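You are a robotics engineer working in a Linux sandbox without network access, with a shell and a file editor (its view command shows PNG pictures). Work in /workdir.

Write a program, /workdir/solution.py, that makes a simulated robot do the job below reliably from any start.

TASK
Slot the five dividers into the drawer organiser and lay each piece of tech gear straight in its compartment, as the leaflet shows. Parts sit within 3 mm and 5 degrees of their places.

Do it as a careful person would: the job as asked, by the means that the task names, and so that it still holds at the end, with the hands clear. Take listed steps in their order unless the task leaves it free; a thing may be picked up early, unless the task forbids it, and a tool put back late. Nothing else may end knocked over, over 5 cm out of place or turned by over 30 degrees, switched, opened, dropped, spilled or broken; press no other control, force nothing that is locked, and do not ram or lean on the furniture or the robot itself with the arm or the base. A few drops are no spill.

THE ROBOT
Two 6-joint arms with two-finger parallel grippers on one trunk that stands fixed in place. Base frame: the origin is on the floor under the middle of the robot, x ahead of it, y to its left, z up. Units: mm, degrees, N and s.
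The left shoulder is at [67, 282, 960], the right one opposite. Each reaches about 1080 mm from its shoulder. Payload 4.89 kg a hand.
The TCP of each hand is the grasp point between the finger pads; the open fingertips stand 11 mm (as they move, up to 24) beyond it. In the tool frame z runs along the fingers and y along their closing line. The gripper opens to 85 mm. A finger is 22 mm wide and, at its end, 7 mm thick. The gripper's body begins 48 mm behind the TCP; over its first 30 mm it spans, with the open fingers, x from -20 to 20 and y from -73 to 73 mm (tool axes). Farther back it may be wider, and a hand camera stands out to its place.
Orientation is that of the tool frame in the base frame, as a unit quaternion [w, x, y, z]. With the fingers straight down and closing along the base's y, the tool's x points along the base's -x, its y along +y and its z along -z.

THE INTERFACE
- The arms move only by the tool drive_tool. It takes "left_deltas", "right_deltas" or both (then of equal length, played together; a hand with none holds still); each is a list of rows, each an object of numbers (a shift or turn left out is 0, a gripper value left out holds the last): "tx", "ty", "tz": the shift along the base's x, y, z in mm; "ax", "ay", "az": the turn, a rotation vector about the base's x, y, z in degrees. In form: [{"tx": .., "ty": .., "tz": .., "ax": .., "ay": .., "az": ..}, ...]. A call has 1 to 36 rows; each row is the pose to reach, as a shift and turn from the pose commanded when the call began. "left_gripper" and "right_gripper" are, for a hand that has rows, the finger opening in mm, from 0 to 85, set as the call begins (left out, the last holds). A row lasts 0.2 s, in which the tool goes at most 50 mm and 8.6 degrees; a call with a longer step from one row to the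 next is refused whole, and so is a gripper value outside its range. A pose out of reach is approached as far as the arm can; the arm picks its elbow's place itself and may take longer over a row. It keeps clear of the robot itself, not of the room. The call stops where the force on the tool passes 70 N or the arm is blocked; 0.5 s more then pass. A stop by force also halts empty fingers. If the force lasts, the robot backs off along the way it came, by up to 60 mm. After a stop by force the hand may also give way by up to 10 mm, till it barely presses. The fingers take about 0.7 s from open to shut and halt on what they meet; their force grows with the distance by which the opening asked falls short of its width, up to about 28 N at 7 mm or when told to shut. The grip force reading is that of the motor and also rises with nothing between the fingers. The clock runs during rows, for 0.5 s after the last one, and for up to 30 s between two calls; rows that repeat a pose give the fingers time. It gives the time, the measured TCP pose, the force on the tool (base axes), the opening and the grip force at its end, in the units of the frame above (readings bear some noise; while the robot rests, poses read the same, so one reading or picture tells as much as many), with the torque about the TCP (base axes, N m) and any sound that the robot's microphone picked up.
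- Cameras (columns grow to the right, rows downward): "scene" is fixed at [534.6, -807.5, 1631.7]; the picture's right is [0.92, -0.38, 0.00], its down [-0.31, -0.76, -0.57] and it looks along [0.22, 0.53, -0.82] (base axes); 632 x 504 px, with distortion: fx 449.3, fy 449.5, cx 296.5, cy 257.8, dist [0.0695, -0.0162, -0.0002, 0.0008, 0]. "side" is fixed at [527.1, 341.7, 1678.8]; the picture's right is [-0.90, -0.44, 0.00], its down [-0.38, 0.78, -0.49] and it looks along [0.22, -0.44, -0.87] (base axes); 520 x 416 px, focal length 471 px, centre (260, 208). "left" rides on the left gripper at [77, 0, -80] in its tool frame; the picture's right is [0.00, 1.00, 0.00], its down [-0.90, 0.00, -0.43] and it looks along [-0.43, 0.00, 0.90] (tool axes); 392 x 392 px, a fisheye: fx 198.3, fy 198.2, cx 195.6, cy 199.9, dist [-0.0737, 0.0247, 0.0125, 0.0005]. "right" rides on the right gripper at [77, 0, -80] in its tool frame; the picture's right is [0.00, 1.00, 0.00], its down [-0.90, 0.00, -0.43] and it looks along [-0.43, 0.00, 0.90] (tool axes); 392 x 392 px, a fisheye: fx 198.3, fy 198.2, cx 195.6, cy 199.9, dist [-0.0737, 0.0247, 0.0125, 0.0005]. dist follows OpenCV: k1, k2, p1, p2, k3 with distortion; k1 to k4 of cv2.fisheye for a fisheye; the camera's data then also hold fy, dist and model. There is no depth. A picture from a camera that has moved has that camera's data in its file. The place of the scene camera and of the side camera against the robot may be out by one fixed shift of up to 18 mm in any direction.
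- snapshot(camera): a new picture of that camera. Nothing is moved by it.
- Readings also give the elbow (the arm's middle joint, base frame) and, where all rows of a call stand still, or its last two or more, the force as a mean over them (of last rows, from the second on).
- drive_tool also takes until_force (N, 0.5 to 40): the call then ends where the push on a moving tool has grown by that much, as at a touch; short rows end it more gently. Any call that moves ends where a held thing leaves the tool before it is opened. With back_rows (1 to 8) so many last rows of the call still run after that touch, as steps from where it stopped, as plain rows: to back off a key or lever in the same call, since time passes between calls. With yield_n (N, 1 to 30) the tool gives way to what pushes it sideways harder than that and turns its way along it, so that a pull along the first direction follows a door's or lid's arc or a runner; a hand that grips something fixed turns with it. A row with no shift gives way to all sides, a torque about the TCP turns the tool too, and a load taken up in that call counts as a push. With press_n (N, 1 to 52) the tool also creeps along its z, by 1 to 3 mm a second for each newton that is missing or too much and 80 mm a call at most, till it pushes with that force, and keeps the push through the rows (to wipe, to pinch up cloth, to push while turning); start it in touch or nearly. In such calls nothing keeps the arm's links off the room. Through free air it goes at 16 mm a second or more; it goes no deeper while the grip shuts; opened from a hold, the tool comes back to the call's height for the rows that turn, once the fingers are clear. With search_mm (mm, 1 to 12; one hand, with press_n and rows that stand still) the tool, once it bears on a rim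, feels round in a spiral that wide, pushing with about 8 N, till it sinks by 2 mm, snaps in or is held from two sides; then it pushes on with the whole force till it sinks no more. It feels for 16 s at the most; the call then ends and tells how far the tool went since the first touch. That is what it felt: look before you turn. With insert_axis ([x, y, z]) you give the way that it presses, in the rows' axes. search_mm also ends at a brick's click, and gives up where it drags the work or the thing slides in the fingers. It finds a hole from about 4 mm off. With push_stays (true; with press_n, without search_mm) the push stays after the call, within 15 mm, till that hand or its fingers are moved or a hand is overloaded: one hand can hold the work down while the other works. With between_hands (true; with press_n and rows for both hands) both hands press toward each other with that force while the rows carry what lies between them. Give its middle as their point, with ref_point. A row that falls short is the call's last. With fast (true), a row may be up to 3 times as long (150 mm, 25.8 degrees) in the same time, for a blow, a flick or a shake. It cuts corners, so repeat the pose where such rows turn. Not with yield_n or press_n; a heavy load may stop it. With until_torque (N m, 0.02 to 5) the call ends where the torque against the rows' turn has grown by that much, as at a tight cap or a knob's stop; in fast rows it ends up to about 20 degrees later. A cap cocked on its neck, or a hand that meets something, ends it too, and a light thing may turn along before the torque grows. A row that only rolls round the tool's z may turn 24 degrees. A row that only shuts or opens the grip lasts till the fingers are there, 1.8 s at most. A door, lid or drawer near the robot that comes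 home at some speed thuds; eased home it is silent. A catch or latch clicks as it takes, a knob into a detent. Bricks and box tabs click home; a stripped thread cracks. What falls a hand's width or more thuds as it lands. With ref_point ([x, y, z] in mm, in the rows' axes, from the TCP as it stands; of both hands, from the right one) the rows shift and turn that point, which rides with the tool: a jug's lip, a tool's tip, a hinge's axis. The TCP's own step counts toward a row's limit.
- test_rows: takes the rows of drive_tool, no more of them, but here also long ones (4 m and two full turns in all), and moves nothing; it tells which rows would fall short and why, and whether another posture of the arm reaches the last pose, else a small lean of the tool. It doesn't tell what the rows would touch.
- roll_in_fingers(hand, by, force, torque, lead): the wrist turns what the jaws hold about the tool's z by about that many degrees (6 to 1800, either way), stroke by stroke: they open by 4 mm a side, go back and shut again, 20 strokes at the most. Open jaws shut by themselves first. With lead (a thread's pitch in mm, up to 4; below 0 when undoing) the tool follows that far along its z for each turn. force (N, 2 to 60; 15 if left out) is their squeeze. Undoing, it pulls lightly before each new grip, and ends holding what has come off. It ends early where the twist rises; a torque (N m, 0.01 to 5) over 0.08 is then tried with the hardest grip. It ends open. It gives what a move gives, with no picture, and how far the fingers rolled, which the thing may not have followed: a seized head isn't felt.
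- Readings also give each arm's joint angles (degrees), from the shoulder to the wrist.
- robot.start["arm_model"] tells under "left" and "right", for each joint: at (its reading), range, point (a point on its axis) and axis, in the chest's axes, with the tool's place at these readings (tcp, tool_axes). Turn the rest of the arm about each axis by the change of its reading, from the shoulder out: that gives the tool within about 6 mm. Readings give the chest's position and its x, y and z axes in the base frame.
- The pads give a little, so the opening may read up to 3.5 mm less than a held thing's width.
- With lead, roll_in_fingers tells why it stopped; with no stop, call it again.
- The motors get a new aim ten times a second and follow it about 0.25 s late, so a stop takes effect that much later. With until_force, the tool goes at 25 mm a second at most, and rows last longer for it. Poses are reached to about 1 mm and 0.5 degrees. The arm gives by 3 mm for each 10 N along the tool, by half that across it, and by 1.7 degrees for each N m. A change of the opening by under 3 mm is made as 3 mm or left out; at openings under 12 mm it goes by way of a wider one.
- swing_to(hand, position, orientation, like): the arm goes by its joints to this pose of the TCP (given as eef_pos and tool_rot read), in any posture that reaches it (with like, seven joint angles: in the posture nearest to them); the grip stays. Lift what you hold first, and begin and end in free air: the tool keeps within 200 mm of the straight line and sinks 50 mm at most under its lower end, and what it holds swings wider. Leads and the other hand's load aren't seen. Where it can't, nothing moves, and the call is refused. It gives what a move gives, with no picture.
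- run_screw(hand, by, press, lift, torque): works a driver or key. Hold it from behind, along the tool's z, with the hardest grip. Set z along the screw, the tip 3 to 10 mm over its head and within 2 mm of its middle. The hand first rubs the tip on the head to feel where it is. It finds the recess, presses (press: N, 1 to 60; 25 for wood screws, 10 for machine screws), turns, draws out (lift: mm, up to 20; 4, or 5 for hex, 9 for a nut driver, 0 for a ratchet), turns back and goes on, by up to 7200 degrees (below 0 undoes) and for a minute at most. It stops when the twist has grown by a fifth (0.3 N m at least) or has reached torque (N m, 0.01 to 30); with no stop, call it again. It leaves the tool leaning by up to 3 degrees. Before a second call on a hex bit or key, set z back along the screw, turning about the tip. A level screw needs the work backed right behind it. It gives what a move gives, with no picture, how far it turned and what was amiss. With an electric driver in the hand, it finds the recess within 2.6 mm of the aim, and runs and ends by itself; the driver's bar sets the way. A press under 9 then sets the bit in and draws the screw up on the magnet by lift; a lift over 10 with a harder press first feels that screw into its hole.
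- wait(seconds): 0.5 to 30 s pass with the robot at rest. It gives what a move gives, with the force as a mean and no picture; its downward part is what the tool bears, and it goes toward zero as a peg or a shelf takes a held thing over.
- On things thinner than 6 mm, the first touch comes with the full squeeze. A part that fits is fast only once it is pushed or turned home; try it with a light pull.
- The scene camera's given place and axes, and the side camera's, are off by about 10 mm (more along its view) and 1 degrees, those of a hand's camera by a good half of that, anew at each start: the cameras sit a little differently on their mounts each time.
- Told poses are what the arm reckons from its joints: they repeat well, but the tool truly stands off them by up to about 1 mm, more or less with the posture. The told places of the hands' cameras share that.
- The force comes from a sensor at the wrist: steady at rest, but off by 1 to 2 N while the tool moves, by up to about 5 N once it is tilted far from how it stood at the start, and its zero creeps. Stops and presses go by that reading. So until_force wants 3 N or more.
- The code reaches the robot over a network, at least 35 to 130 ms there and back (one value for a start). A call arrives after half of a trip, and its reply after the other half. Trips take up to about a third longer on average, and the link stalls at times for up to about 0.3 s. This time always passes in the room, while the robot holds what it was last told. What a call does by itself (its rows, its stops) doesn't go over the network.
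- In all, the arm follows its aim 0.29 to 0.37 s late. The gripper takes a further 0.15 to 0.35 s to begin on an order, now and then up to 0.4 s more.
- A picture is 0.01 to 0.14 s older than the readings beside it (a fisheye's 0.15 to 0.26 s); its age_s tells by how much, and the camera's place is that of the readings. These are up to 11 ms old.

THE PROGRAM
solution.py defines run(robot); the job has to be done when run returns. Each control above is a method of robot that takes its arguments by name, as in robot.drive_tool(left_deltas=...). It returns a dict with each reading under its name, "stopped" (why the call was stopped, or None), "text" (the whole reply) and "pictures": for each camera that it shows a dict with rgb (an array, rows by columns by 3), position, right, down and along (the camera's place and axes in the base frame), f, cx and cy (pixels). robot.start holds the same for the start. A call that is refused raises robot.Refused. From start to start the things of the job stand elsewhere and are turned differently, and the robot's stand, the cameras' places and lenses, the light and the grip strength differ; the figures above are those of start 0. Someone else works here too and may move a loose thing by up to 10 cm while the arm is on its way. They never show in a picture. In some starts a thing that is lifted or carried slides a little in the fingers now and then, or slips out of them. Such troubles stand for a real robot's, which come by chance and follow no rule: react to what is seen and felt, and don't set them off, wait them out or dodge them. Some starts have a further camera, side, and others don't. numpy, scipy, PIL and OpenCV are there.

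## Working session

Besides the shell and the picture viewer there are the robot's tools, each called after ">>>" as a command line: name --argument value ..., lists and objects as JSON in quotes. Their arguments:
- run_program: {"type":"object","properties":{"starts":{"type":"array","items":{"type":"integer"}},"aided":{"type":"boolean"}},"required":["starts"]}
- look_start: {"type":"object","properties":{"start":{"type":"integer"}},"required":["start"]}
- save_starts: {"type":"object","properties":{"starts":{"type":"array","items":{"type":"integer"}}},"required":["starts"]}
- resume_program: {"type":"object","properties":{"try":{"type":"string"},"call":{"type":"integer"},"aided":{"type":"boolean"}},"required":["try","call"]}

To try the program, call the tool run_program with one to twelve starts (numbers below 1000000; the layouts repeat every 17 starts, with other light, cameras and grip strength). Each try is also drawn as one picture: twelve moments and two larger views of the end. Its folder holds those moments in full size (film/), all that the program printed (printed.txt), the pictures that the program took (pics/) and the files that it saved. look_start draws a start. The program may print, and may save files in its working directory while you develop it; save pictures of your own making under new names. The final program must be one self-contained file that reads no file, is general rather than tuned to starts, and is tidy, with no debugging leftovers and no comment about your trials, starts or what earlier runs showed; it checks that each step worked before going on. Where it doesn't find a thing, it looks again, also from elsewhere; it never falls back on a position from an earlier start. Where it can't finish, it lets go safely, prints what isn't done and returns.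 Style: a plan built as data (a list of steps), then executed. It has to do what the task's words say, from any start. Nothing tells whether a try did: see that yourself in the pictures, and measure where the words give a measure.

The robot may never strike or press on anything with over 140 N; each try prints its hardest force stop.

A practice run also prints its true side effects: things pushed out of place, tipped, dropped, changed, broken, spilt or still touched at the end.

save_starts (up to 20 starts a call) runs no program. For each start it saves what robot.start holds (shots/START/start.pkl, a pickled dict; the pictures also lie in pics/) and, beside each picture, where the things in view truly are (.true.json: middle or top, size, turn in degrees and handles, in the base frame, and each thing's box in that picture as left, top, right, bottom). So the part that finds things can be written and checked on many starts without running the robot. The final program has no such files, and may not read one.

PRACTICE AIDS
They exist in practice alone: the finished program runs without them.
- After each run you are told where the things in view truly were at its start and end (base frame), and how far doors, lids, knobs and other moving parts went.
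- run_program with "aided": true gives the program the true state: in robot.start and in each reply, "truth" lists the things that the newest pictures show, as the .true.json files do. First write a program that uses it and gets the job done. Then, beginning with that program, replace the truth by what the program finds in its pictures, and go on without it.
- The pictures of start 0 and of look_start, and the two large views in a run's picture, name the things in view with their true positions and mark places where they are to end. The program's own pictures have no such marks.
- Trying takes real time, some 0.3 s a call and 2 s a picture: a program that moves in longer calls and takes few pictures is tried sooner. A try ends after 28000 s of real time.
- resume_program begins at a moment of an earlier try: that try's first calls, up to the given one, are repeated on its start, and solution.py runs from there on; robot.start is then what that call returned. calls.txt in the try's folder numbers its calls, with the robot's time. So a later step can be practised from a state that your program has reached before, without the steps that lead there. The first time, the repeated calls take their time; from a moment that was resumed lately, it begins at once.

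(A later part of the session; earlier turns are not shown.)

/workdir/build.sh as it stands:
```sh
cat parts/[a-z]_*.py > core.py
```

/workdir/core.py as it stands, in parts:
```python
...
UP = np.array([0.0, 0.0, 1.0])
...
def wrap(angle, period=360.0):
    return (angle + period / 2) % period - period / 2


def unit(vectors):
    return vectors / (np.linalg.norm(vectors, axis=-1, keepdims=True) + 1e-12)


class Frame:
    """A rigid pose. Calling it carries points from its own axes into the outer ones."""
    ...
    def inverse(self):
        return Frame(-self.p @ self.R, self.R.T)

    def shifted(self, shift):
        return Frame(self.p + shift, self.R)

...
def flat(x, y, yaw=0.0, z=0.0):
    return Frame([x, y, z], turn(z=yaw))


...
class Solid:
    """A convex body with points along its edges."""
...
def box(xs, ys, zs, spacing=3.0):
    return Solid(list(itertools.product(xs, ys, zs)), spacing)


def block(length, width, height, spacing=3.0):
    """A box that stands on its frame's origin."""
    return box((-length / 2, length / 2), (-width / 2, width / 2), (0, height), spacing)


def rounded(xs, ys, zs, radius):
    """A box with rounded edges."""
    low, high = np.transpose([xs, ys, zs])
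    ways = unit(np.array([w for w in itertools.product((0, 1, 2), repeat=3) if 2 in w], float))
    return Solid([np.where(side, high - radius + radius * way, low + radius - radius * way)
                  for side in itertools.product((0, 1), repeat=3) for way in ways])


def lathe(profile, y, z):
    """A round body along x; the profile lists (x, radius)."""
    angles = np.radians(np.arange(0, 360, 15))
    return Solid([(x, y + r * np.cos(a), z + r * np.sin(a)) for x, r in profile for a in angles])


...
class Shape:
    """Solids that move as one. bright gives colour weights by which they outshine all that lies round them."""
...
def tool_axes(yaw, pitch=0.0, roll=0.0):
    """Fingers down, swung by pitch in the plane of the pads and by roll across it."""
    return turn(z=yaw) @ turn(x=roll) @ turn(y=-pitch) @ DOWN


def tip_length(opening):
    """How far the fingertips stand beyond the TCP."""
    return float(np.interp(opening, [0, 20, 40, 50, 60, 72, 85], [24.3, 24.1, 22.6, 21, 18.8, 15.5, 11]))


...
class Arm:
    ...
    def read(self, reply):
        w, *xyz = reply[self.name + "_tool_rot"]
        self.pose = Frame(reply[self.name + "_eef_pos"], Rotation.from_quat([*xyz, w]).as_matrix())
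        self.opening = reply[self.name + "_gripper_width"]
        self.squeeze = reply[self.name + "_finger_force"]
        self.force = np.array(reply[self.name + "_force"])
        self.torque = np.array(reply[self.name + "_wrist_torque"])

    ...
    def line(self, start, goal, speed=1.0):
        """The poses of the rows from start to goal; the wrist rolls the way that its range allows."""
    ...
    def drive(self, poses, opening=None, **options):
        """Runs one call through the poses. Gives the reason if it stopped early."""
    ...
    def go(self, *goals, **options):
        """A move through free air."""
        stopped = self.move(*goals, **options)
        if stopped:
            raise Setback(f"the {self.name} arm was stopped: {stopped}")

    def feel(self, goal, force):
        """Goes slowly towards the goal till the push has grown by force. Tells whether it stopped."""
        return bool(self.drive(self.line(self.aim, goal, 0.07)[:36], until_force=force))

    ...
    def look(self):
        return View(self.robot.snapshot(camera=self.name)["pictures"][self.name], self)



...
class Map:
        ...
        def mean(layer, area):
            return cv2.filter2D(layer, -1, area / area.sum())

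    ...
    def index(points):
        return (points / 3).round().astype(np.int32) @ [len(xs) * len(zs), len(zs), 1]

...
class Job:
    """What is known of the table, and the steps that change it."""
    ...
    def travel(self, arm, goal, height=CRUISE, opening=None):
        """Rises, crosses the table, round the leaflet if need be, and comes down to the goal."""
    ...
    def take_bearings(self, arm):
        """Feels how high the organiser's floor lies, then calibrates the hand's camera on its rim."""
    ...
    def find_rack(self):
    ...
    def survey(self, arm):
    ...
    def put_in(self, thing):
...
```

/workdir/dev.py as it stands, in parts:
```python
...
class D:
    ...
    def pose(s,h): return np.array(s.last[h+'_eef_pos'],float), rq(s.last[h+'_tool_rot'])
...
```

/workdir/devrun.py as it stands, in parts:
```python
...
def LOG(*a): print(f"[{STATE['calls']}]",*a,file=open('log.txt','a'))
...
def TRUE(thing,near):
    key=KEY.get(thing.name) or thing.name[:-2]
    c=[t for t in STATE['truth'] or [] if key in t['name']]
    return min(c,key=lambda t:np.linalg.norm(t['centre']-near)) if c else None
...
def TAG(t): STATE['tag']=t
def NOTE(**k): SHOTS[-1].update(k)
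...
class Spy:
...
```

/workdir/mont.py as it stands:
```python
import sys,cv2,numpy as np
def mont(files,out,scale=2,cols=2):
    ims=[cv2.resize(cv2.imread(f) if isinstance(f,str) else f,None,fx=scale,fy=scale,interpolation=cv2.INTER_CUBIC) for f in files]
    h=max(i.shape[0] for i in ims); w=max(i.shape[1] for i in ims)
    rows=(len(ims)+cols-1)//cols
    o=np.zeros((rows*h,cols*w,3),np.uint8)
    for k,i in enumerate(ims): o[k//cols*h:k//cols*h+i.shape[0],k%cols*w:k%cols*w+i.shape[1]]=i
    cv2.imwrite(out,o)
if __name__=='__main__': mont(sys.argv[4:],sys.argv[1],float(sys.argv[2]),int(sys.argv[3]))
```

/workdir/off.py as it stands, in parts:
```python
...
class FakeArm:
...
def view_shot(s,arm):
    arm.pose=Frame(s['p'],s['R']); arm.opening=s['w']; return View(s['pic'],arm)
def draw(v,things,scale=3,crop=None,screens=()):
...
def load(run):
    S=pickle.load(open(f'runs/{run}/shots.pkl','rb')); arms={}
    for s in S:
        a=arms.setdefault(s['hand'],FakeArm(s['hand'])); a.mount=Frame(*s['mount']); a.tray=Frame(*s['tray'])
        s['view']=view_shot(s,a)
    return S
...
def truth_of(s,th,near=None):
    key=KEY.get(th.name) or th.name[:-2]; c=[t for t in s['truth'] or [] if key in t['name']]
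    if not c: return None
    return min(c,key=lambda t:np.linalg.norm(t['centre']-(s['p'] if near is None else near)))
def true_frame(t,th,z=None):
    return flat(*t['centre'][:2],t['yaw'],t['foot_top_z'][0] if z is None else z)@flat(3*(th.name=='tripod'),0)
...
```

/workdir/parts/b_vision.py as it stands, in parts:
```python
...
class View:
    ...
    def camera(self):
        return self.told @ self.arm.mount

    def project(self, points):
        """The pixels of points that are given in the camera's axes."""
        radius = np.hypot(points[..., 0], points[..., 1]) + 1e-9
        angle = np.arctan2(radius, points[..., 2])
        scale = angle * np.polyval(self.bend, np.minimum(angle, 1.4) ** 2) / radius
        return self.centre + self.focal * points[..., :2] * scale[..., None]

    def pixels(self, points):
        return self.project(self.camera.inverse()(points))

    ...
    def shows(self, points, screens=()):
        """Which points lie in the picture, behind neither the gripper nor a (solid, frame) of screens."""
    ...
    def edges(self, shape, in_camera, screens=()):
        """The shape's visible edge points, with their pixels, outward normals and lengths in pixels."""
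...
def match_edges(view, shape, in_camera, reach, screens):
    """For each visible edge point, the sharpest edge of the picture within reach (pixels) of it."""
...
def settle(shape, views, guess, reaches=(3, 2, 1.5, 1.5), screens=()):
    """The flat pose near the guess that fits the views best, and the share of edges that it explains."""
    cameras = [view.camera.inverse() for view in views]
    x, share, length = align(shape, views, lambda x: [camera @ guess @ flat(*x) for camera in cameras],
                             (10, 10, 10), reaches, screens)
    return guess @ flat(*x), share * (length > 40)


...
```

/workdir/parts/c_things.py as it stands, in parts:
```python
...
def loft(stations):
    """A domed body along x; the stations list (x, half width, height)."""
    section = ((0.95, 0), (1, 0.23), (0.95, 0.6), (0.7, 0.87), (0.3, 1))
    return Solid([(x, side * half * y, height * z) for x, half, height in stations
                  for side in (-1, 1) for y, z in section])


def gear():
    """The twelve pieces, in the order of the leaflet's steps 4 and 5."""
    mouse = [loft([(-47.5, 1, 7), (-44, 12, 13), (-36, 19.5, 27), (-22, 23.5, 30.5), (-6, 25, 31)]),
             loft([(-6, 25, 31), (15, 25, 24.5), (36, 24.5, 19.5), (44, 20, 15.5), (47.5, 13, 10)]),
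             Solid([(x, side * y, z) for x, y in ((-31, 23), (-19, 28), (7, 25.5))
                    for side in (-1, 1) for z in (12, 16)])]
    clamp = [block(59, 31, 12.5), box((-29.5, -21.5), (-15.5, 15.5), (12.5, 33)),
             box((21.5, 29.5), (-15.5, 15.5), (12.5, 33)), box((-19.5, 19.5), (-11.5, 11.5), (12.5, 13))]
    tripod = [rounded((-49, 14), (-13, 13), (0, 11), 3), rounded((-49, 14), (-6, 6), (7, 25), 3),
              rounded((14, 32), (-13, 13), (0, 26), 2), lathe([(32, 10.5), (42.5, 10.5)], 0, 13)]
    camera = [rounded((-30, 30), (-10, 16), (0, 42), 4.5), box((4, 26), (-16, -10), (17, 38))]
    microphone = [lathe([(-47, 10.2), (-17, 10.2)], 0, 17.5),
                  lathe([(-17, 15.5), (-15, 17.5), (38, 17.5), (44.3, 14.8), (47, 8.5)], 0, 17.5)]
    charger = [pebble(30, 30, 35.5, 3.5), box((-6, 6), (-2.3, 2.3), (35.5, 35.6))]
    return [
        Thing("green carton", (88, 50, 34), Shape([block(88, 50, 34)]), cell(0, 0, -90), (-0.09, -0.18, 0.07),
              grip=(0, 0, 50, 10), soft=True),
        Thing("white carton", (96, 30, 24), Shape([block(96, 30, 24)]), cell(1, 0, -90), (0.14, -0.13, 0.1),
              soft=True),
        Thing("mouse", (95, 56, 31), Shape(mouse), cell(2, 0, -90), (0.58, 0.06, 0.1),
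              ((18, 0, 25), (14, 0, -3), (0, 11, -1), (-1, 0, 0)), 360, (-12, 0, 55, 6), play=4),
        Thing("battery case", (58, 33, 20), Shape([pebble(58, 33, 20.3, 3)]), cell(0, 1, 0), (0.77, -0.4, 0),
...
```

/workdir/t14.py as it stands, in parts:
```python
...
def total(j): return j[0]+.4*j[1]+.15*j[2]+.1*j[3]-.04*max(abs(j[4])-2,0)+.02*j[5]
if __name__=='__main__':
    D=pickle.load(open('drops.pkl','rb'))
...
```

>>> run_program --starts '[3,4]' --aided true

```text
start 3: the program ran to its end; ended at 480 s after 231 calls; force stops 0; side effects: none; picture: runs/016_start3/film.png
truly, at the start (base frame, mm): drawer organiser middle [740.0, -216.0, 757.0], turned -88.0 degrees; long divider middle [890.0, -210.0, 758.0], turned -90.0 degrees; long divider middle [914.0, -210.0, 758.0], turned -90.0 degrees; short divider middle [938.0, -210.0, 758.0], turned -90.0 degrees; short divider middle [962.0, -210.0, 758.0], turned -90.0 degrees; short divider middle [986.0, -210.0, 758.0], turned -90.0 degrees; pink travel mouse middle [646.0, -525.0, 755.0], turned -29.0 degrees; green clip microphone carton middle [790.0, 80.0, 757.0], turned -95.0 degrees; purple power bank middle [897.0, 39.0, 752.0], turned -170.0 degrees; mini shotgun microphone middle [748.0, -574.0, 757.0], turned 106.0 degrees; white watch strap carton middle [849.0, 233.0, 752.0], turned 17.0 degrees; folded red tripod middle [863.0, -566.0, 753.0], turned -136.0 degrees; blue phone clamp middle [880.0, 133.0, 756.0], turned -29.0 degrees; orange battery case middle [963.0, -517.0, 750.0], turned 125.0 degrees; grey action camera middle [808.0, -467.0, 761.0], turned -100.0 degrees; yellow card safe middle [690.0, 93.0, 750.0], turned 160.0 degrees
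truly, at the end (base frame, mm): drawer organiser middle [740.0, -216.0, 757.0], turned -88.0 degrees; long divider middle [890.0, -210.0, 758.0], turned -90.0 degrees; long divider middle [914.0, -210.0, 758.0], turned -90.0 degrees; short divider middle [938.0, -210.0, 758.0], turned -90.0 degrees; short divider middle [962.0, -210.0, 758.0], turned -90.0 degrees; short divider middle [986.0, -210.0, 758.0], turned -90.0 degrees; pink travel mouse middle [680.0, -477.0, 755.0], turned -29.0 degrees; green clip microphone carton middle [790.0, 80.0, 757.0], turned -95.0 degrees; purple power bank middle [897.0, 39.0, 752.0], turned -170.0 degrees; mini shotgun microphone middle [748.0, -574.0, 757.0], turned 106.0 degrees; white watch strap carton middle [849.0, 233.0, 752.0], turned 17.0 degrees; folded red tripod middle [863.0, -566.0, 753.0], turned -136.0 degrees; blue phone clamp middle [880.0, 133.0, 756.0], turned -29.0 degrees; orange battery case middle [963.0, -517.0, 750.0], turned 125.0 degrees; grey action camera middle [808.0, -467.0, 761.0], turned -100.0 degrees; yellow card safe middle [690.0, 93.0, 750.0], turned 160.0 degrees

start 4: the program ran to its end; ended at 446 s after 220 calls; force stops 0; side effects: none; picture: runs/016_start4/film.png
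truly, at the start (base frame, mm): drawer organiser middle [727.0, -126.0, 757.0], turned -88.0 degrees; long divider middle [890.0, -110.0, 758.0], turned -90.0 degrees; long divider middle [914.0, -110.0, 758.0], turned -90.0 degrees; short divider middle [938.0, -110.0, 758.0], turned -90.0 degrees; short divider middle [962.0, -110.0, 758.0], turned -90.0 degrees; short divider middle [986.0, -110.0, 758.0], turned -90.0 degrees; pink travel mouse middle [701.0, -497.0, 755.0], turned 169.0 degrees; green clip microphone carton middle [665.0, 107.0, 757.0], turned 3.0 degrees; purple power bank middle [838.0, 213.0, 752.0], turned 3.0 degrees; mini shotgun microphone middle [665.0, -403.0, 757.0], turned 180.0 degrees; white watch strap carton middle [755.0, 341.0, 752.0], turned -174.0 degrees; folded red tripod middle [820.0, -472.0, 753.0], turned 164.0 degrees; blue phone clamp middle [639.0, 208.0, 756.0], turned 135.0 degrees; orange battery case middle [899.0, -587.0, 750.0], turned 160.0 degrees; grey action camera middle [816.0, -546.0, 761.0], turned -37.0 degrees; yellow card safe middle [867.0, 132.0, 750.0], turned -70.0 degrees
truly, at the end (base frame, mm): drawer organiser middle [727.0, -126.0, 757.0], turned -88.0 degrees; long divider middle [890.0, -110.0, 758.0], turned -90.0 degrees; long divider middle [914.0, -110.0, 758.0], turned -90.0 degrees; short divider middle [938.0, -110.0, 758.0], turned -90.0 degrees; short divider middle [962.0, -110.0, 758.0], turned -90.0 degrees; short divider middle [986.0, -110.0, 758.0], turned -90.0 degrees; pink travel mouse middle [701.0, -497.0, 755.0], turned 169.0 degrees; green clip microphone carton middle [665.0, 107.0, 757.0], turned 3.0 degrees; purple power bank middle [838.0, 213.0, 752.0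], turned 3.0 degrees; mini shotgun microphone middle [665.0, -403.0, 757.0], turned 180.0 degrees; white watch strap carton middle [755.0, 341.0, 752.0], turned -174.0 degrees; folded red tripod middle [820.0, -472.0, 753.0], turned 164.0 degrees; blue phone clamp middle [639.0, 208.0, 756.0], turned 135.0 degrees; orange battery case middle [899.0, -587.0, 750.0], turned 160.0 degrees; grey action camera middle [816.0, -546.0, 761.0], turned -37.0 degrees; yellow card safe middle [867.0, 132.0, 750.0], turned -70.0 degrees
```

```bash
cd /workdir && cat > t15.py <<'E'
from off import *
import sys
G={t.name:t for t in gear()}
def collect(name,runs=('016_start3','016_start4')):
    out=[]; th=G[name]
    for r in runs:
        for s in pickle.load(open(f'runs/{r}/shots.pkl','rb')):
            if s['tag']!='orbit '+name: continue
            t=truth_of(s,th)
            if not t: continue
            f=true_frame(t,th,s['tray'][0][2])
            a=FakeArm(s['hand']); a.mount=Frame(*s['mount']); a.tray=Frame(*s['tray']); v=view_shot(s,a); v.novelty=np.broadcast_to(np.float32(1),v.novelty.shape)
            d=np.linalg.norm(v.camera.p-f(th.middle))
            if v.shows(f(th.bulk.points)).mean()<.8: continue
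            out.append((v,f,d,f.inverse()(v.camera.p),s['tag'],r))
    return out
el=lambda c:np.degrees(np.arctan2(c[3][2]-15,np.hypot(*c[3][:2])))
az=lambda c:np.degrees(np.arctan2(c[3][1],c[3][0]))
def sheet(th,C,shape=None,n=12,px=320):
    ims=[]
    for c in C[:n]:
        v,f,d=c[:3]
        r=int(198*(th.size[0]/2+12)/d); im=draw(v,[(shape or th.shape,f)],6,(f(th.middle),r)); im=cv2.resize(im,(px,px),interpolation=cv2.INTER_AREA)
        cv2.putText(im,f'{el(c):.0f} {az(c):.0f}',(3,14),0,.5,(0,255,255),1); ims.append(im)
    mont(ims,'v/m.png',1,4)
if __name__=='__main__':
    th=G[sys.argv[1]]; C=collect(th.name); print(len(C))
    C.sort(key=el); sheet(th,C[:8]+C[-5:-1] if len(C)>12 else C)
E
python t15.py mouse
```

```text
36
```

View /workdir/v/m.png

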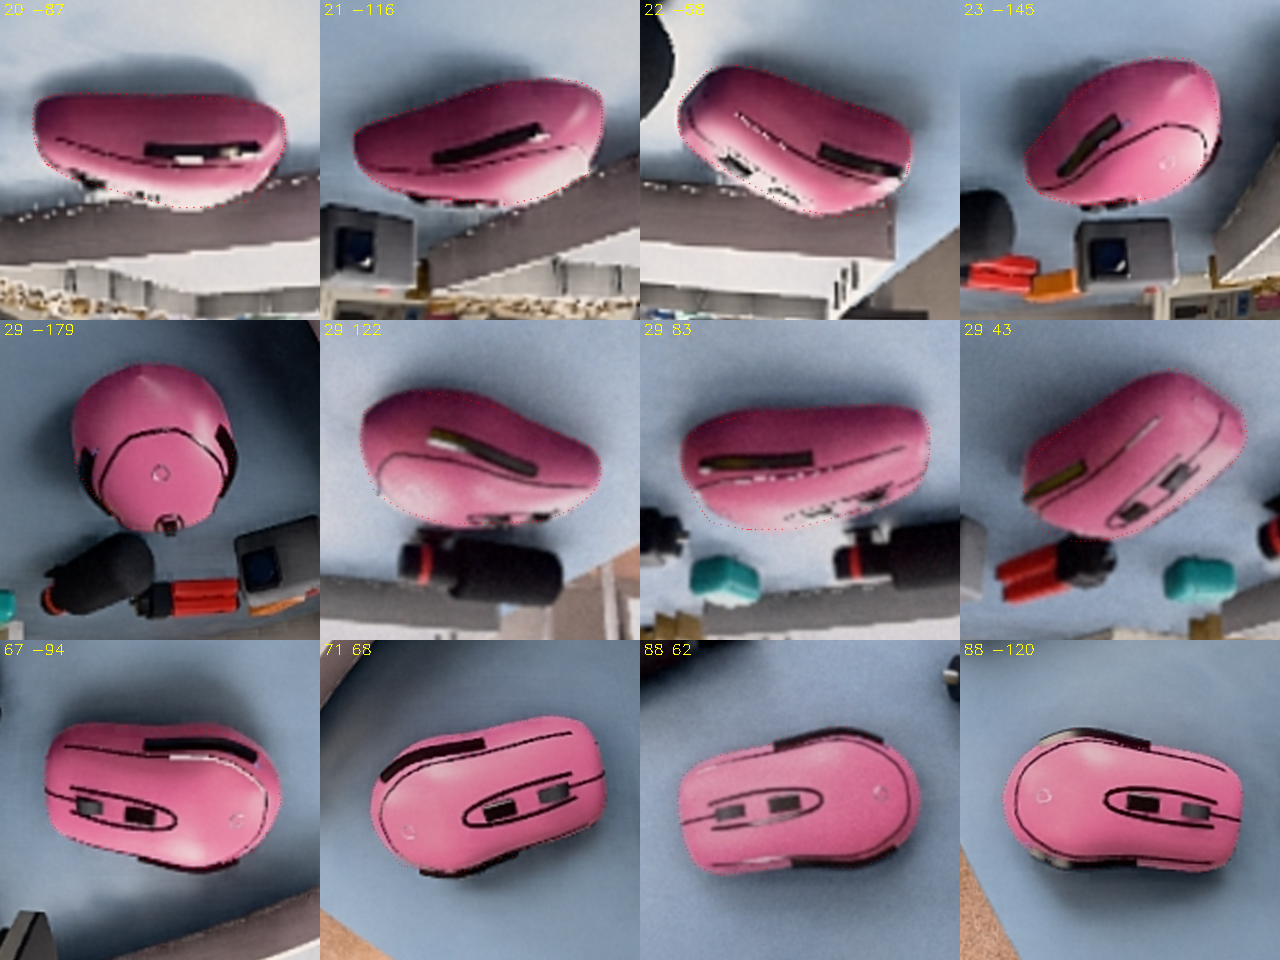

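```bash
cd /workdir && cat > t16.py <<'E'
from t15 import *
ims=[]
for name in ('tripod','action camera','microphone','phone clamp'):
    th=G[name]; C=collect(name); C.sort(key=el); print(name,len(C))
    low=[c for c in C if el(c)<35]
    pick=[min(low,key=lambda c:abs(wrap(az(c)-a))) for a in (90,-90,0,180)]+[C[-1]]
    for c in pick:
        v,f,d=c[:3]; r=int(198*(th.size[0]/2+10)/d); im=draw(v,[],6,(f(th.middle),r)); im=cv2.resize(im,(280,280),interpolation=cv2.INTER_AREA)
        im=(255*(im/255.)**.6).astype(np.uint8)[::-1,::-1].copy()
        cv2.putText(im,f'{el(c):.0f} {az(c):.0f}',(3,14),0,.5,(0,255,255),1); ims.append(im)
mont(ims,'v/m.png',1,5)
E
python t16.py
```

```text
tripod 32
action camera 17
microphone 35
phone clamp 30
```

View /workdir/v/m.png

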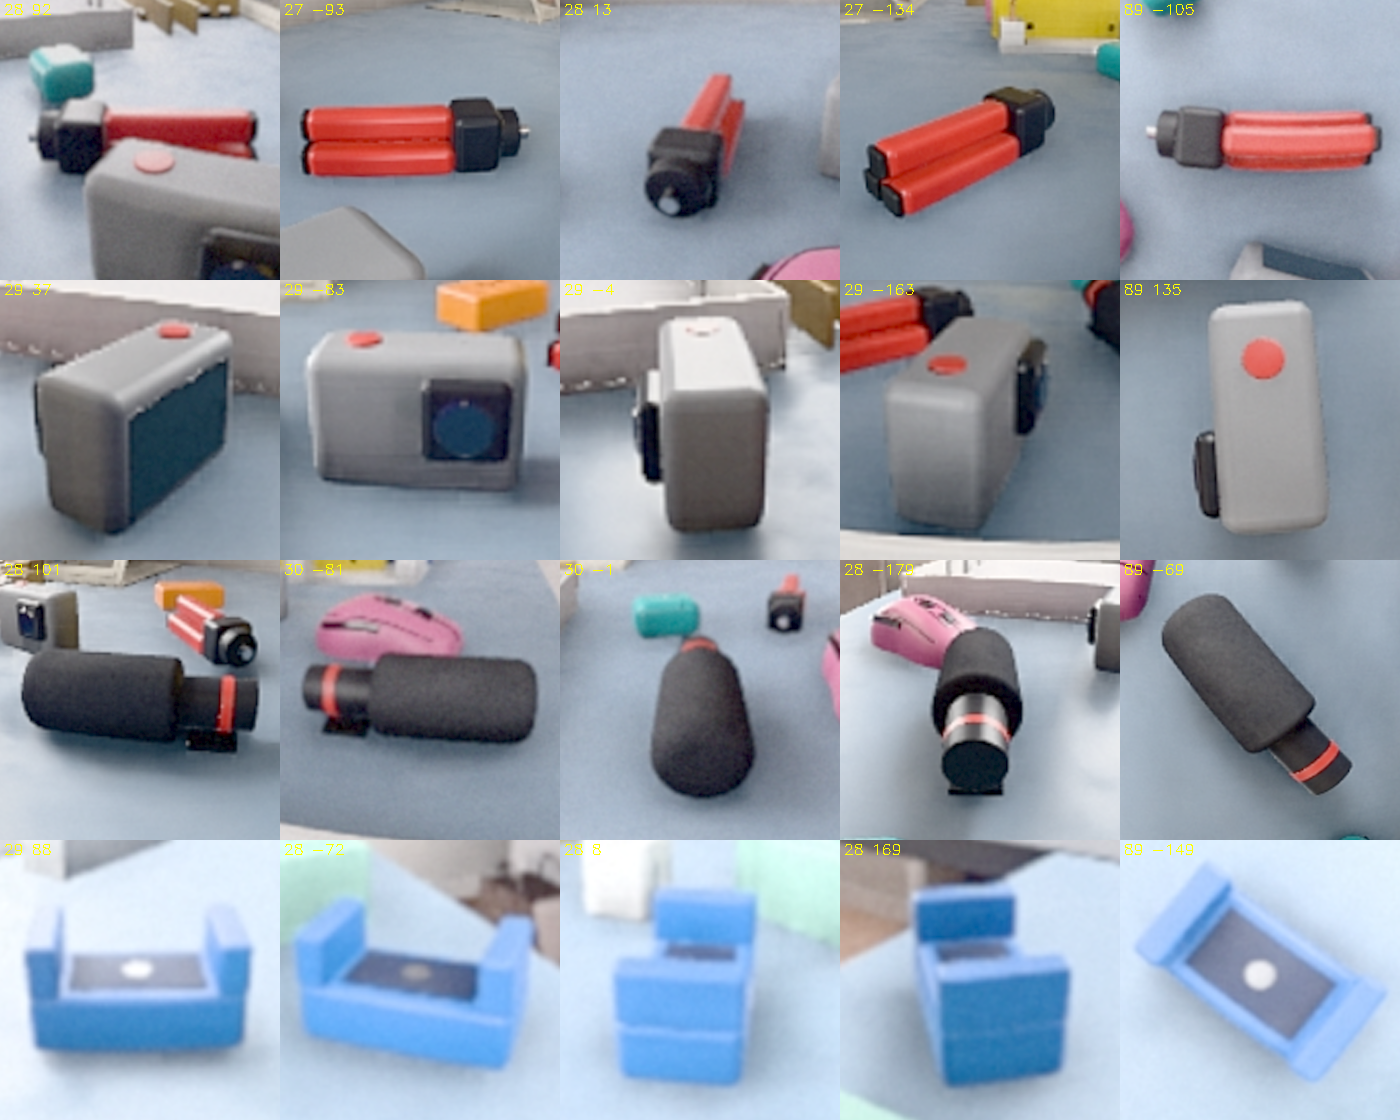

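```bash
cd /workdir && cat > fitshape.py <<'E'
from t15 import *
from scipy.spatial import cKDTree
def loft2(stations,section):
    return Solid([(x, side*half*y, height*z) for x,half,height in stations for side in (-1,1) for y,z in section])
XS=[-47.5,-45,-39,-30,-18,-3,14,32,43,47.5]
def mouse(p):
    st=list(zip(XS,p[:10],p[10:20])); sec=[(p[20],0),(1,p[21]),(p[22],.6),(p[23],.85),(p[24],1)]
    return Shape([loft2(st[:6],sec),loft2(st[5:],sec),Solid([(x,s*y,z) for x,y in ((p[25],p[26]),(p[27],p[28]),(p[29],p[30])) for s in (-1,1) for z in (p[31],p[32])])])
def tripod(p):
    return Shape([rounded((p[0],p[1]+2),(-p[2],p[2]),(0,p[3]),3),rounded((p[0],p[1]+2),(-p[4],p[4]),(p[3]-3,p[5]),3),rounded((p[1],p[6]),(-p[7],p[7]),(0,p[8]),p[9]),lathe([(p[6],p[10]),(p[11],p[10])],0,13)])
def camera(p):
    return Shape([rounded((p[0],p[1]),(p[2],p[3]),(0,p[4]),p[5]),rounded((p[6],p[7]),(p[8],p[2]+3),(p[9],p[10]),2)])
def mic(p):
    return Shape([lathe([(p[0],p[1]),(p[2]+1,p[1])],0,17.5),lathe([(p[2],p[3]),(p[2]+2,p[4]),(p[5],p[4]),(p[6],p[7]),(p[8],p[9])],0,17.5),box((p[10],p[11]),(-p[12],p[12]),(0,p[13]))])
def clamp(p):
    return Shape([box((-p[0],p[0]),(-p[1],p[1]),(0,p[2])),box((-p[0],-p[3]),(-p[1],p[1]),(p[2],p[4])),box((p[3],p[0]),(-p[1],p[1]),(p[2],p[4])),box((-p[5],p[5]),(-p[6],p[6]),(p[2],p[2]+.5))],inner_edges=True)
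M={'mouse':(mouse,[3,12,18,23,25.5,25,24.5,24.5,21,13, 10,17,25,29,31,30,25,20,16,11, .9,.3,.95,.7,.3, -33,22,-19,28,7,25.5,12,16],[2]*20+[.08]*5+[2]*8),
 'tripod':(tripod,[-49,14,13,12,6,25,32,13,26,2.5,10.5,42.5],[2]*12),
 'action camera':(camera,[-30,30,-10,16,42,4.5,3,27,-16,15,38],[2]*11),
 'microphone':(mic,[-47,10.2,-17,15.5,17.5,38,44.3,14.8,47,8.5,-39,-21,9,3],[2]*14),
 'phone clamp':(clamp,[29.5,15.5,12.5,21.5,33,19.5,11.5],[2]*7)}
name=sys.argv[1]; th=G[name]; make,p0,sp=M[name]; C=collect(name); p0=np.array(p0,float); sp=np.array(sp,float)
runs=sorted({c[5] for c in C}); n=len(p0)
x0=np.r_[p0,np.zeros(4*len(runs))]; sp=np.r_[sp,np.tile([.3,.3,.5,.3],len(runs))]; x=x0.copy()
def poses(x): return [c[0].camera.inverse()@c[1]@flat(*x[n+4*runs.index(c[5]):][:4]) for c in C]
for reach in (4,3,2,2,1.5,1.5):
    sh=make(x[:n]); m=[match_edges(c[0],sh,f,reach,()) for c,f in zip(C,poses(x))]
    def res(x):
        sh=make(x[:n]); out=[]
        for c,f,(pts,found,nrm,*_) in zip(C,poses(x),m):
            v=c[0]; P,T,_,_=sh.edges(f.inverse().p); px=v.project(f(P)); al=unit(v.project(f(P+T))-px); nn=al[:,::-1]*[1,-1]
            d=np.linalg.norm(v.project(f(pts))[:,None]-px,axis=-1)+6*(1-np.abs(nrm@nn.T)); k=d.argmin(1)
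            out.append(((px[k]-found)*nn[k]).sum(1)*np.sign((nn[k]*nrm).sum(1)))
        return np.concatenate(out)
    r=res(x); w0=np.concatenate([a[3]*a[4] for a in m]); L=np.concatenate([a[3] for a in m]); tr=np.concatenate([a[4] for a in m])
    J=np.stack([np.clip((res(x+e*.1*sp)-r)/(.1*sp@e),-60*2/(sp@e)/40,60*2/(sp@e)/40) for e in np.eye(len(x))],1)
    left=r; prior=np.diag(1/sp**2)*40
    for _ in range(5):
        w=w0/(1+(left/(.35*reach))**2)**2; step=-np.linalg.solve(J.T*w@J+prior,J.T*w@r+prior@(x-x0)); left=r+J@step
    print(name,reach,round(L@((np.abs(r)<.9)&(tr>.1))/L.sum(),3),flush=True); x+=step
print(name,x[:n].round(2).tolist(),x[n:].round(1))
sh=make(x[:n]); print([round(float(settle(s,[c[0]],c[1])[1]),2) for c in sorted(C,key=el)[-4:] for s in (th.shape,sh)])
E
( (python fitshape.py mouse; python fitshape.py "phone clamp") > o1.txt 2>&1 & (for n in tripod "action camera" microphone; do python fitshape.py "$n"; done) > o2.txt 2>&1; wait); cat o1.txt o2.txt | grep -v " [32] 0"
```

```text
mouse 4 0.367
mouse 1.5 0.731
mouse 1.5 0.697
mouse [2.72, 11.1, 17.96, 23.74, 27.31, 25.39, 24.5, 24.74, 21.23, 12.74, 9.94, 16.65, 24.75, 28.57, 31.11, 31.08, 25.0, 20.83, 16.61, 10.75, 0.98, 0.31, 0.91, 0.73, 0.3, -32.86, 22.15, -19.22, 28.11, 6.92, 24.93, 11.99, 15.68] [ 0.1 -0.  -0.   0.1 -0.   0.1  0.   0. ]
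[0.75, 0.78, 0.94, 0.79, 0.91, 0.82, 0.93, 0.83]
phone clamp 4 0.456
phone clamp 1.5 0.644
phone clamp 1.5 0.623
phone clamp [29.55, 14.6, 14.25, 21.06, 32.3, 19.49, 11.14] [ 0.1  0.  -0.1  0.1  0.  -0.1 -0.  -0. ]
[0.91, 0.94, 0.91, 0.94, 0.9, 0.82, 0.88, 0.8]
tripod 4 0.424
tripod 1.5 0.851
tripod 1.5 0.799
tripod [-48.79, 13.94, 12.44, 12.6, 6.1, 25.72, 32.31, 12.42, 26.01, 3.19, 10.67, 40.74] [ 0.1  0.4 -0.1  0.2 -0.1  0.4 -0.1  0. ]
[0.81, 0.86, 0.78, 0.86, 0.76, 0.73, 0.84, 0.88]
action camera 4 0.635
action camera 1.5 0.85
action camera 1.5 0.844
action camera [-29.94, 29.95, -10.16, 15.48, 42.66, 5.28, 3.01, 26.31, -15.3, 15.22, 37.6] [-0.   0.  -0.   0.1]
[0.86, 0.95, 0.64, 0.78, 0.83, 0.79, 0.77, 0.82]
microphone 4 0.664
microphone 1.5 0.91
microphone 1.5 0.882
microphone [-46.56, 10.32, -16.45, 15.4, 17.46, 38.87, 44.58, 15.01, 47.21, 9.09, -40.27, -21.1, 9.39, 1.19] [-0.1 -0.  -0.3  0.1  0.1  0.5  0.   0.1]
[0.96, 0.92, 0.94, 0.97, 0.98, 0.96, 0.95, 0.91]
```

```bash
cd /workdir && cat > t17.py <<'E'
from t15 import *
th=G['mouse']; C=collect('mouse'); C.sort(key=el)
low=[c for c in C if el(c)<35]; mid=[c for c in C if 40<el(c)<62]
pick=[min(low,key=lambda c:abs(wrap(az(c)-a))) for a in (-90,180)]+[min(mid,key=lambda c:abs(wrap(az(c)-a))) for a in (90,180,0)]+[C[-1]]
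ims=[]
for c in pick:
    v,f,d=c[:3]; r=int(198*(th.size[0]/2+6)/d); im=draw(v,[],7)
    pts,found,nrm,L,tr,_=match_edges(v,th.shape,v.camera.inverse()@f,3,())
    for p in v.pixels(f(pts)): cv2.circle(im,tuple(((p+.5)*7).astype(int).tolist()),2,(0,255,0),-1)
    cc=(v.pixels(f(th.middle))*7).astype(int); im=cv2.copyMakeBorder(im,900,900,900,900,0)[cc[1]+900-r*7:cc[1]+900+r*7,cc[0]+900-r*7:cc[0]+900+r*7]
    im=cv2.resize(im,(460,460),interpolation=cv2.INTER_AREA); cv2.putText(im,f'{el(c):.0f} {az(c):.0f}',(3,14),0,.5,(0,255,255),1); ims.append(im)
mont(ims,'v/m.png',1,3)
E
python t17.py
```

```text
(no output)
```

View /workdir/v/m.png

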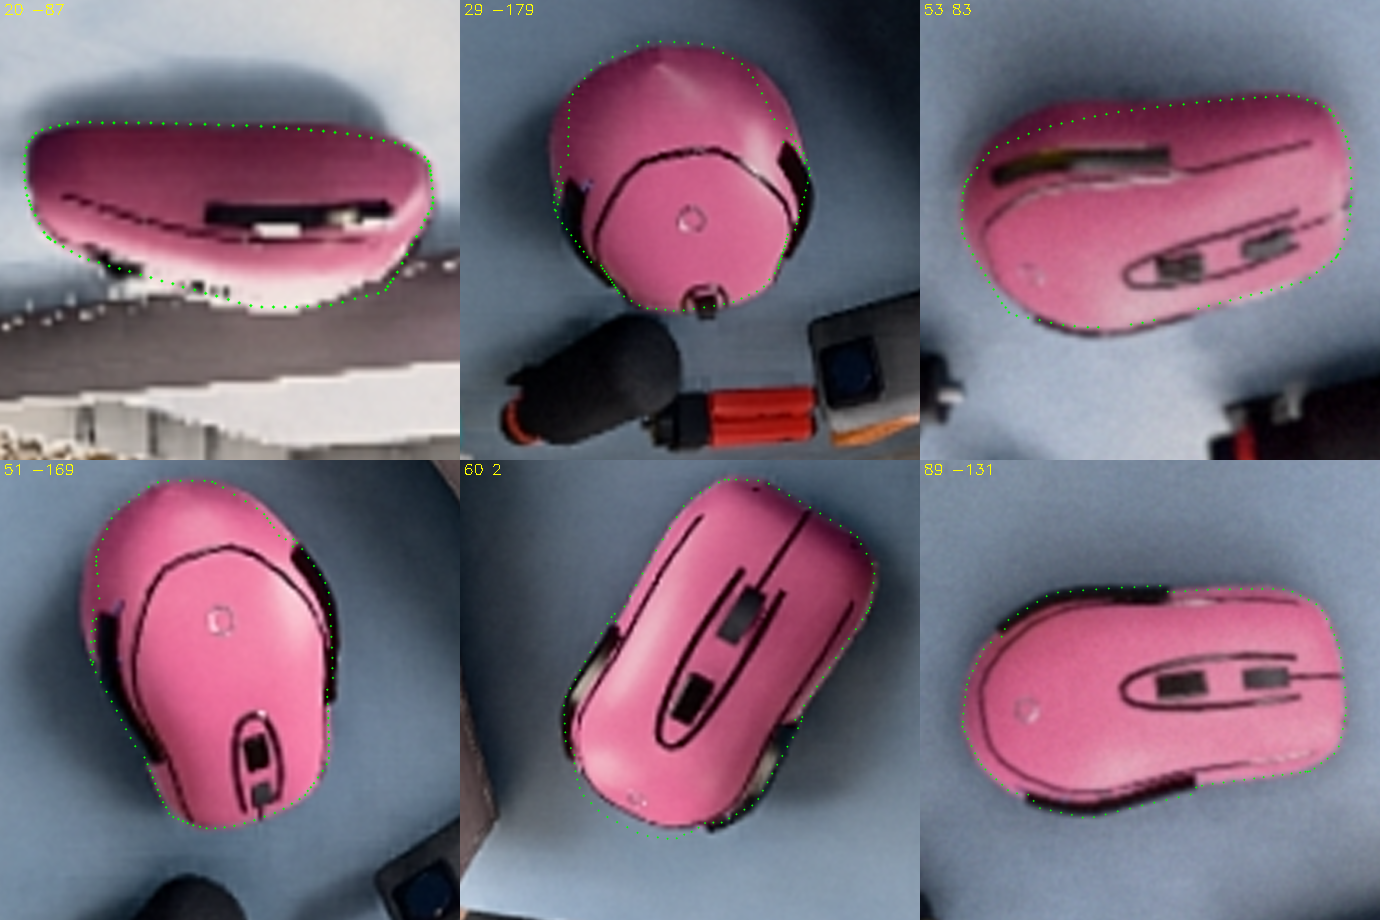

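```bash
cd /workdir && python - <<'E'
s=open('fitshape.py').read()
a=s.index('    def res(x):'); b=s.index('    r=res(x)')
s=s[:a]+'''    K=np.vstack([so.corners for so in sh.solids]); own=np.concatenate([[i]*len(so.corners) for i,so in enumerate(sh.solids)])
    AP=np.vstack([so.points for so in sh.solids]); AT=np.vstack([so.tangents for so in sh.solids]); AO=np.concatenate([[i]*len(so.points) for i,so in enumerate(sh.solids)])
    d=K[None]-AP[:,None]; t=(d*AT[:,None]).sum(-1); on=(np.linalg.norm(d-t[...,None]*AT[:,None],axis=-1)<1e-4)&(own[None]==AO[:,None])
    ia=np.where(on&(t<0),t,-1e9).argmax(1); ib=np.where(on&(t>0),t,1e9).argmin(1); k=np.arange(len(AP)); fr=(-t[k,ia]/(t[k,ib]-t[k,ia]))[:,None]
    tree=cKDTree(AP); ids=[tree.query(a[0])[1] for a in m]
    def res(x):
        K=np.vstack([so.corners for so in make(x[:n]).solids]); P=K[ia]*(1-fr)+K[ib]*fr
        return np.concatenate([((c[0].project(f(P[i]))-a[1])*a[2]).sum(1) for c,f,a,i in zip(C,poses(x),m,ids)])
'''+s[b:]
a=s.index('    J=np.stack'); b=s.index('    left=r;')
s=s[:a]+"    J=np.stack([(res(x+e*.01*sp)-r)/(.01*sp@e) for e in np.eye(len(x))],1)\n"+s[b:]
s=s.replace('(4,3,2,2,1.5,1.5)','(4,3,3,2,2,2,2,2)').replace("print(name,reach,round(L@((np.abs(r)<.9)&(tr>.1))/L.sum(),3),flush=True)","print(round(L@((np.abs(r)<.9)&(tr>.1))/L.sum(),3),end=' ')")
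s=s.replace("[3,12,18,23,25.5,25,24.5,24.5,21,13, 10,17,25,29,31,30,25,20,16,11, .9,.3,.95,.7,.3,","[3,11,18,24,27.5,25.5,24.5,24.7,21,13, 10,15,23,28,31,30.5,25,20.5,16.5,11, .98,.25,.9,.7,.3,")
open('fitshape.py','w').write(s)
E
( (python fitshape.py mouse; python fitshape.py "phone clamp") > o1.txt 2>&1 & (for n in tripod "action camera" microphone; do python fitshape.py "$n"; done) > o2.txt 2>&1; wait); cat o1.txt o2.txt
```

```text
0.565 0.74 0.738 0.776 0.76 0.763 0.76 0.764 mouse [2.52, 10.18, 18.29, 24.43, 28.44, 25.59, 24.5, 24.85, 21.39, 12.67, 9.74, 14.33, 21.25, 25.91, 30.75, 31.6, 25.0, 21.39, 16.73, 10.62, 0.98, 0.27, 0.88, 0.71, 0.29, -32.8, 22.17, -19.28, 28.2, 6.91, 24.77, 12.03, 15.52] [ 0.1 -0.  -0.1  0.1 -0.   0.1  0.   0.1]
[0.75, 0.82, 0.94, 0.8, 0.91, 0.81, 0.93, 0.84]
0.456 0.634 0.628 0.645 0.635 0.629 0.631 0.629 phone clamp [29.54, 14.57, 14.41, 21.05, 32.29, 19.43, 11.35] [ 0.2  0.1 -0.   0.1  0.  -0.2  0.  -0. ]
[0.91, 0.99, 0.91, 0.96, 0.9, 0.83, 0.88, 0.87]
0.424 0.846 0.841 0.865 0.833 0.833 0.836 0.836 tripod [-48.74, 13.73, 12.5, 12.61, 5.84, 25.67, 32.5, 12.6, 25.94, 3.59, 10.65, 40.72] [ 0.1  0.6 -0.2  0.2 -0.1  0.5 -0.2  0.1]
[0.81, 0.89, 0.78, 0.86, 0.76, 0.74, 0.84, 0.9]
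0.635 0.809 0.813 0.838 0.83 0.836 0.833 0.833 action camera [-29.95, 29.96, -10.18, 15.51, 42.65, 5.34, 2.95, 26.14, -15.34, 15.22, 37.46] [-0.  -0.  -0.   0.1]
[0.86, 0.94, 0.64, 0.78, 0.83, 0.77, 0.77, 0.83]
0.664 0.925 0.923 0.927 0.912 0.912 0.911 0.91 microphone [-46.58, 10.24, -16.38, 15.49, 17.43, 39.2, 44.6, 14.94, 47.13, 9.41, -40.48, -21.2, 9.21, 0.6] [-0.1 -0.  -0.4  0.2  0.2  0.7 -0.1  0.2]
[0.96, 0.93, 0.94, 0.92, 0.98, 0.98, 0.95, 0.9]
```

```bash
cd /workdir
python - <<'E'
p='parts/c_things.py'; s=open(p).read()
a=s.index('    section = ('); b=s.index('    return Solid([(x, side * half')
s=s[:a]+"    section = ((0.98, 0), (1, 0.27), (0.88, 0.6), (0.71, 0.85), (0.29, 1))\n"+s[b:]
a=s.index('    mouse = ['); b=s.index('    charger = [')
s=s[:a]+'''    stations = [(-47.5, 2.5, 9.7), (-45, 10.2, 14.3), (-39, 18.3, 21.2), (-30, 24.4, 26), (-18, 28, 30.7), (-3, 25.5, 31.4),
                (14, 24.5, 25), (32, 24.8, 21.4), (43, 21.4, 16.7), (47.5, 12.7, 10.6)]
    mouse = [loft(stations[:6]), loft(stations[5:]),
             Solid([(x, side * y, z) for x, y in ((-33, 22.2), (-19, 28.2), (7, 25)) for side in (-1, 1) for z in (12, 15.5)])]
    clamp = [block(59, 29.6, 14.4), box((-29.5, -21), (-14.8, 14.8), (14.4, 32.3)),
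             box((21, 29.5), (-14.8, 14.8), (14.4, 32.3)), box((-19.5, 19.5), (-11.4, 11.4), (14.4, 14.9))]
    tripod = [rounded((-48.8, 16), (-12.5, 12.5), (0, 12.6), 3), rounded((-48.8, 16), (-5.9, 5.9), (9.6, 25.7), 3),
              rounded((13.8, 32.5), (-12.6, 12.6), (0, 26), 3.5), lathe([(32.5, 10.6), (40.7, 10.6)], 0, 13)]
    camera = [rounded((-30, 30), (-10.2, 15.5), (0, 42.5), 5.3), rounded((3, 26.2), (-15.4, -7), (15.2, 37.5), 2)]
    microphone = [lathe([(-46.6, 10.3), (-15.4, 10.3)], 0, 17.5), box((-40.5, -21.2), (-9.2, 9.2), (0, 2)),
                  lathe([(-16.4, 15.5), (-14.4, 17.5), (39.2, 17.5), (44.6, 15), (47.1, 9.4)], 0, 17.5)]
'''+s[b:]
open(p,'w').write(s)
E
sh build.sh; cat > exp3.py <<'E'
import devrun, pickle
from core import *
from devrun import LOG,TAG,NOTE,TRUE
def run(robot):
    job=Job(devrun.Spy(robot)); arm=job.right
    job.take_bearings(job.right); job.find_rack(); job.survey(job.right); job.left.tray=arm.tray; job.arms=[arm]
    for name in ('battery case','mouse','tripod'):
        th=[t for t in job.gear if t.name==name][0]
        job.put_in(th)
        def true():
            arm.look(); t=TRUE(th,th.pose.p); return np.r_[t['centre'],t['yaw'],t.get('tilt',0)]
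        for force,opening,d in ((3,0,(0,6,0)),(8,0,(0,-6,0)),(6,18,(5,0,0)),(6,18,(0,0,10))):
            x=-15 if name!='battery case' else 0
            base=th.pose@Frame([x,0,th.size[2]+tip_length(opening)],tool_axes(90 if abs(wrap(th.pose.yaw+90))<90 else -90))
            job.travel(arm,base.shifted(8*UP),opening=opening); a=true()
            hit=arm.feel(base.shifted(-8*UP),3); z=arm.pose.p[2]-base.p[2]
            arm.drive([arm.aim]*5,press_n=force); arm.aim=arm.pose; f0=arm.force
            move=th.pose@flat(*d)@th.pose.inverse()
            arm.drive(arm.line(arm.aim,move@arm.aim,0.03 if d[2]==0 else .2)+[move@arm.aim]*2,press_n=force); f1=arm.force; arm.aim=arm.pose
            arm.go(arm.aim.shifted(25*UP),speed=.3); b=true()
            LOG(name,force,opening,d,'hit',hit,round(z,1),f0.round(1),f1.round(1),'moved',((b-a)[:3]@th.pose.R).round(1),(b-a)[3:])
E
printf "import sys\nsys.path.insert(0,'/workdir')\nfrom exp3 import run\n" > solution.py
```

```text
(no output)
```

>>> run_program --starts '[7]' --aided true

```text
start 7: the program ran to its end; ended at 327 s after 182 calls; force stops 0; side effects: none; picture: runs/017_start7/film.png
truly, at the start (base frame, mm): drawer organiser middle [712.0, -186.0, 757.0], turned -90.0 degrees; long divider middle [869.0, -220.0, 758.0], turned -93.0 degrees; long divider middle [893.0, -221.0, 758.0], turned -93.0 degrees; short divider middle [917.0, -223.0, 758.0], turned -93.0 degrees; short divider middle [941.0, -224.0, 758.0], turned -93.0 degrees; short divider middle [965.0, -226.0, 758.0], turned -93.0 degrees; pink travel mouse middle [745.0, -461.0, 755.0], turned -23.0 degrees; green clip microphone carton middle [783.0, 94.0, 757.0], turned 11.0 degrees; purple power bank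 middle [872.0, 194.0, 752.0], turned 106.0 degrees; mini shotgun microphone middle [860.0, -490.0, 757.0], turned -91.0 degrees; white watch strap carton middle [905.0, 65.0, 752.0], turned -179.0 degrees; folded red tripod middle [740.0, -573.0, 753.0], turned -96.0 degrees; blue phone clamp middle [654.0, 148.0, 756.0], turned 82.0 degrees; orange battery case middle [633.0, -472.0, 750.0], turned 29.0 degrees; grey action camera middle [969.0, -543.0, 761.0], turned -171.0 degrees; yellow card safe middle [693.0, 234.0, 750.0], turned -144.0 degrees
truly, at the end (base frame, mm): drawer organiser middle [711.0, -186.0, 757.0], turned -90.0 degrees; long divider middle [869.0, -220.0, 758.0], turned -93.0 degrees; long divider middle [893.0, -221.0, 758.0], turned -93.0 degrees; short divider middle [917.0, -223.0, 758.0], turned -93.0 degrees; short divider middle [941.0, -224.0, 758.0], turned -93.0 degrees; short divider middle [965.0, -226.0, 758.0], turned -93.0 degrees; pink travel mouse middle [637.0, -65.0, 759.0], turned -91.0 degrees; green clip microphone carton middle [783.0, 94.0, 757.0], turned 11.0 degrees; purple power bank middle [872.0, 194.0, 752.0], turned 106.0 degrees; mini shotgun microphone middle [860.0, -490.0, 757.0], turned -91.0 degrees; white watch strap carton middle [905.0, 65.0, 752.0], turned -179.0 degrees; folded red tripod middle [710.0, -306.0, 757.0], turned -90.0 degrees; blue phone clamp middle [654.0, 148.0, 756.0], turned 82.0 degrees; orange battery case middle [786.0, -154.0, 754.0], turned 0.0 degrees; grey action camera middle [969.0, -543.0, 761.0], turned -171.0 degrees; yellow card safe middle [693.0, 234.0, 750.0], turned -144.0 degrees
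```

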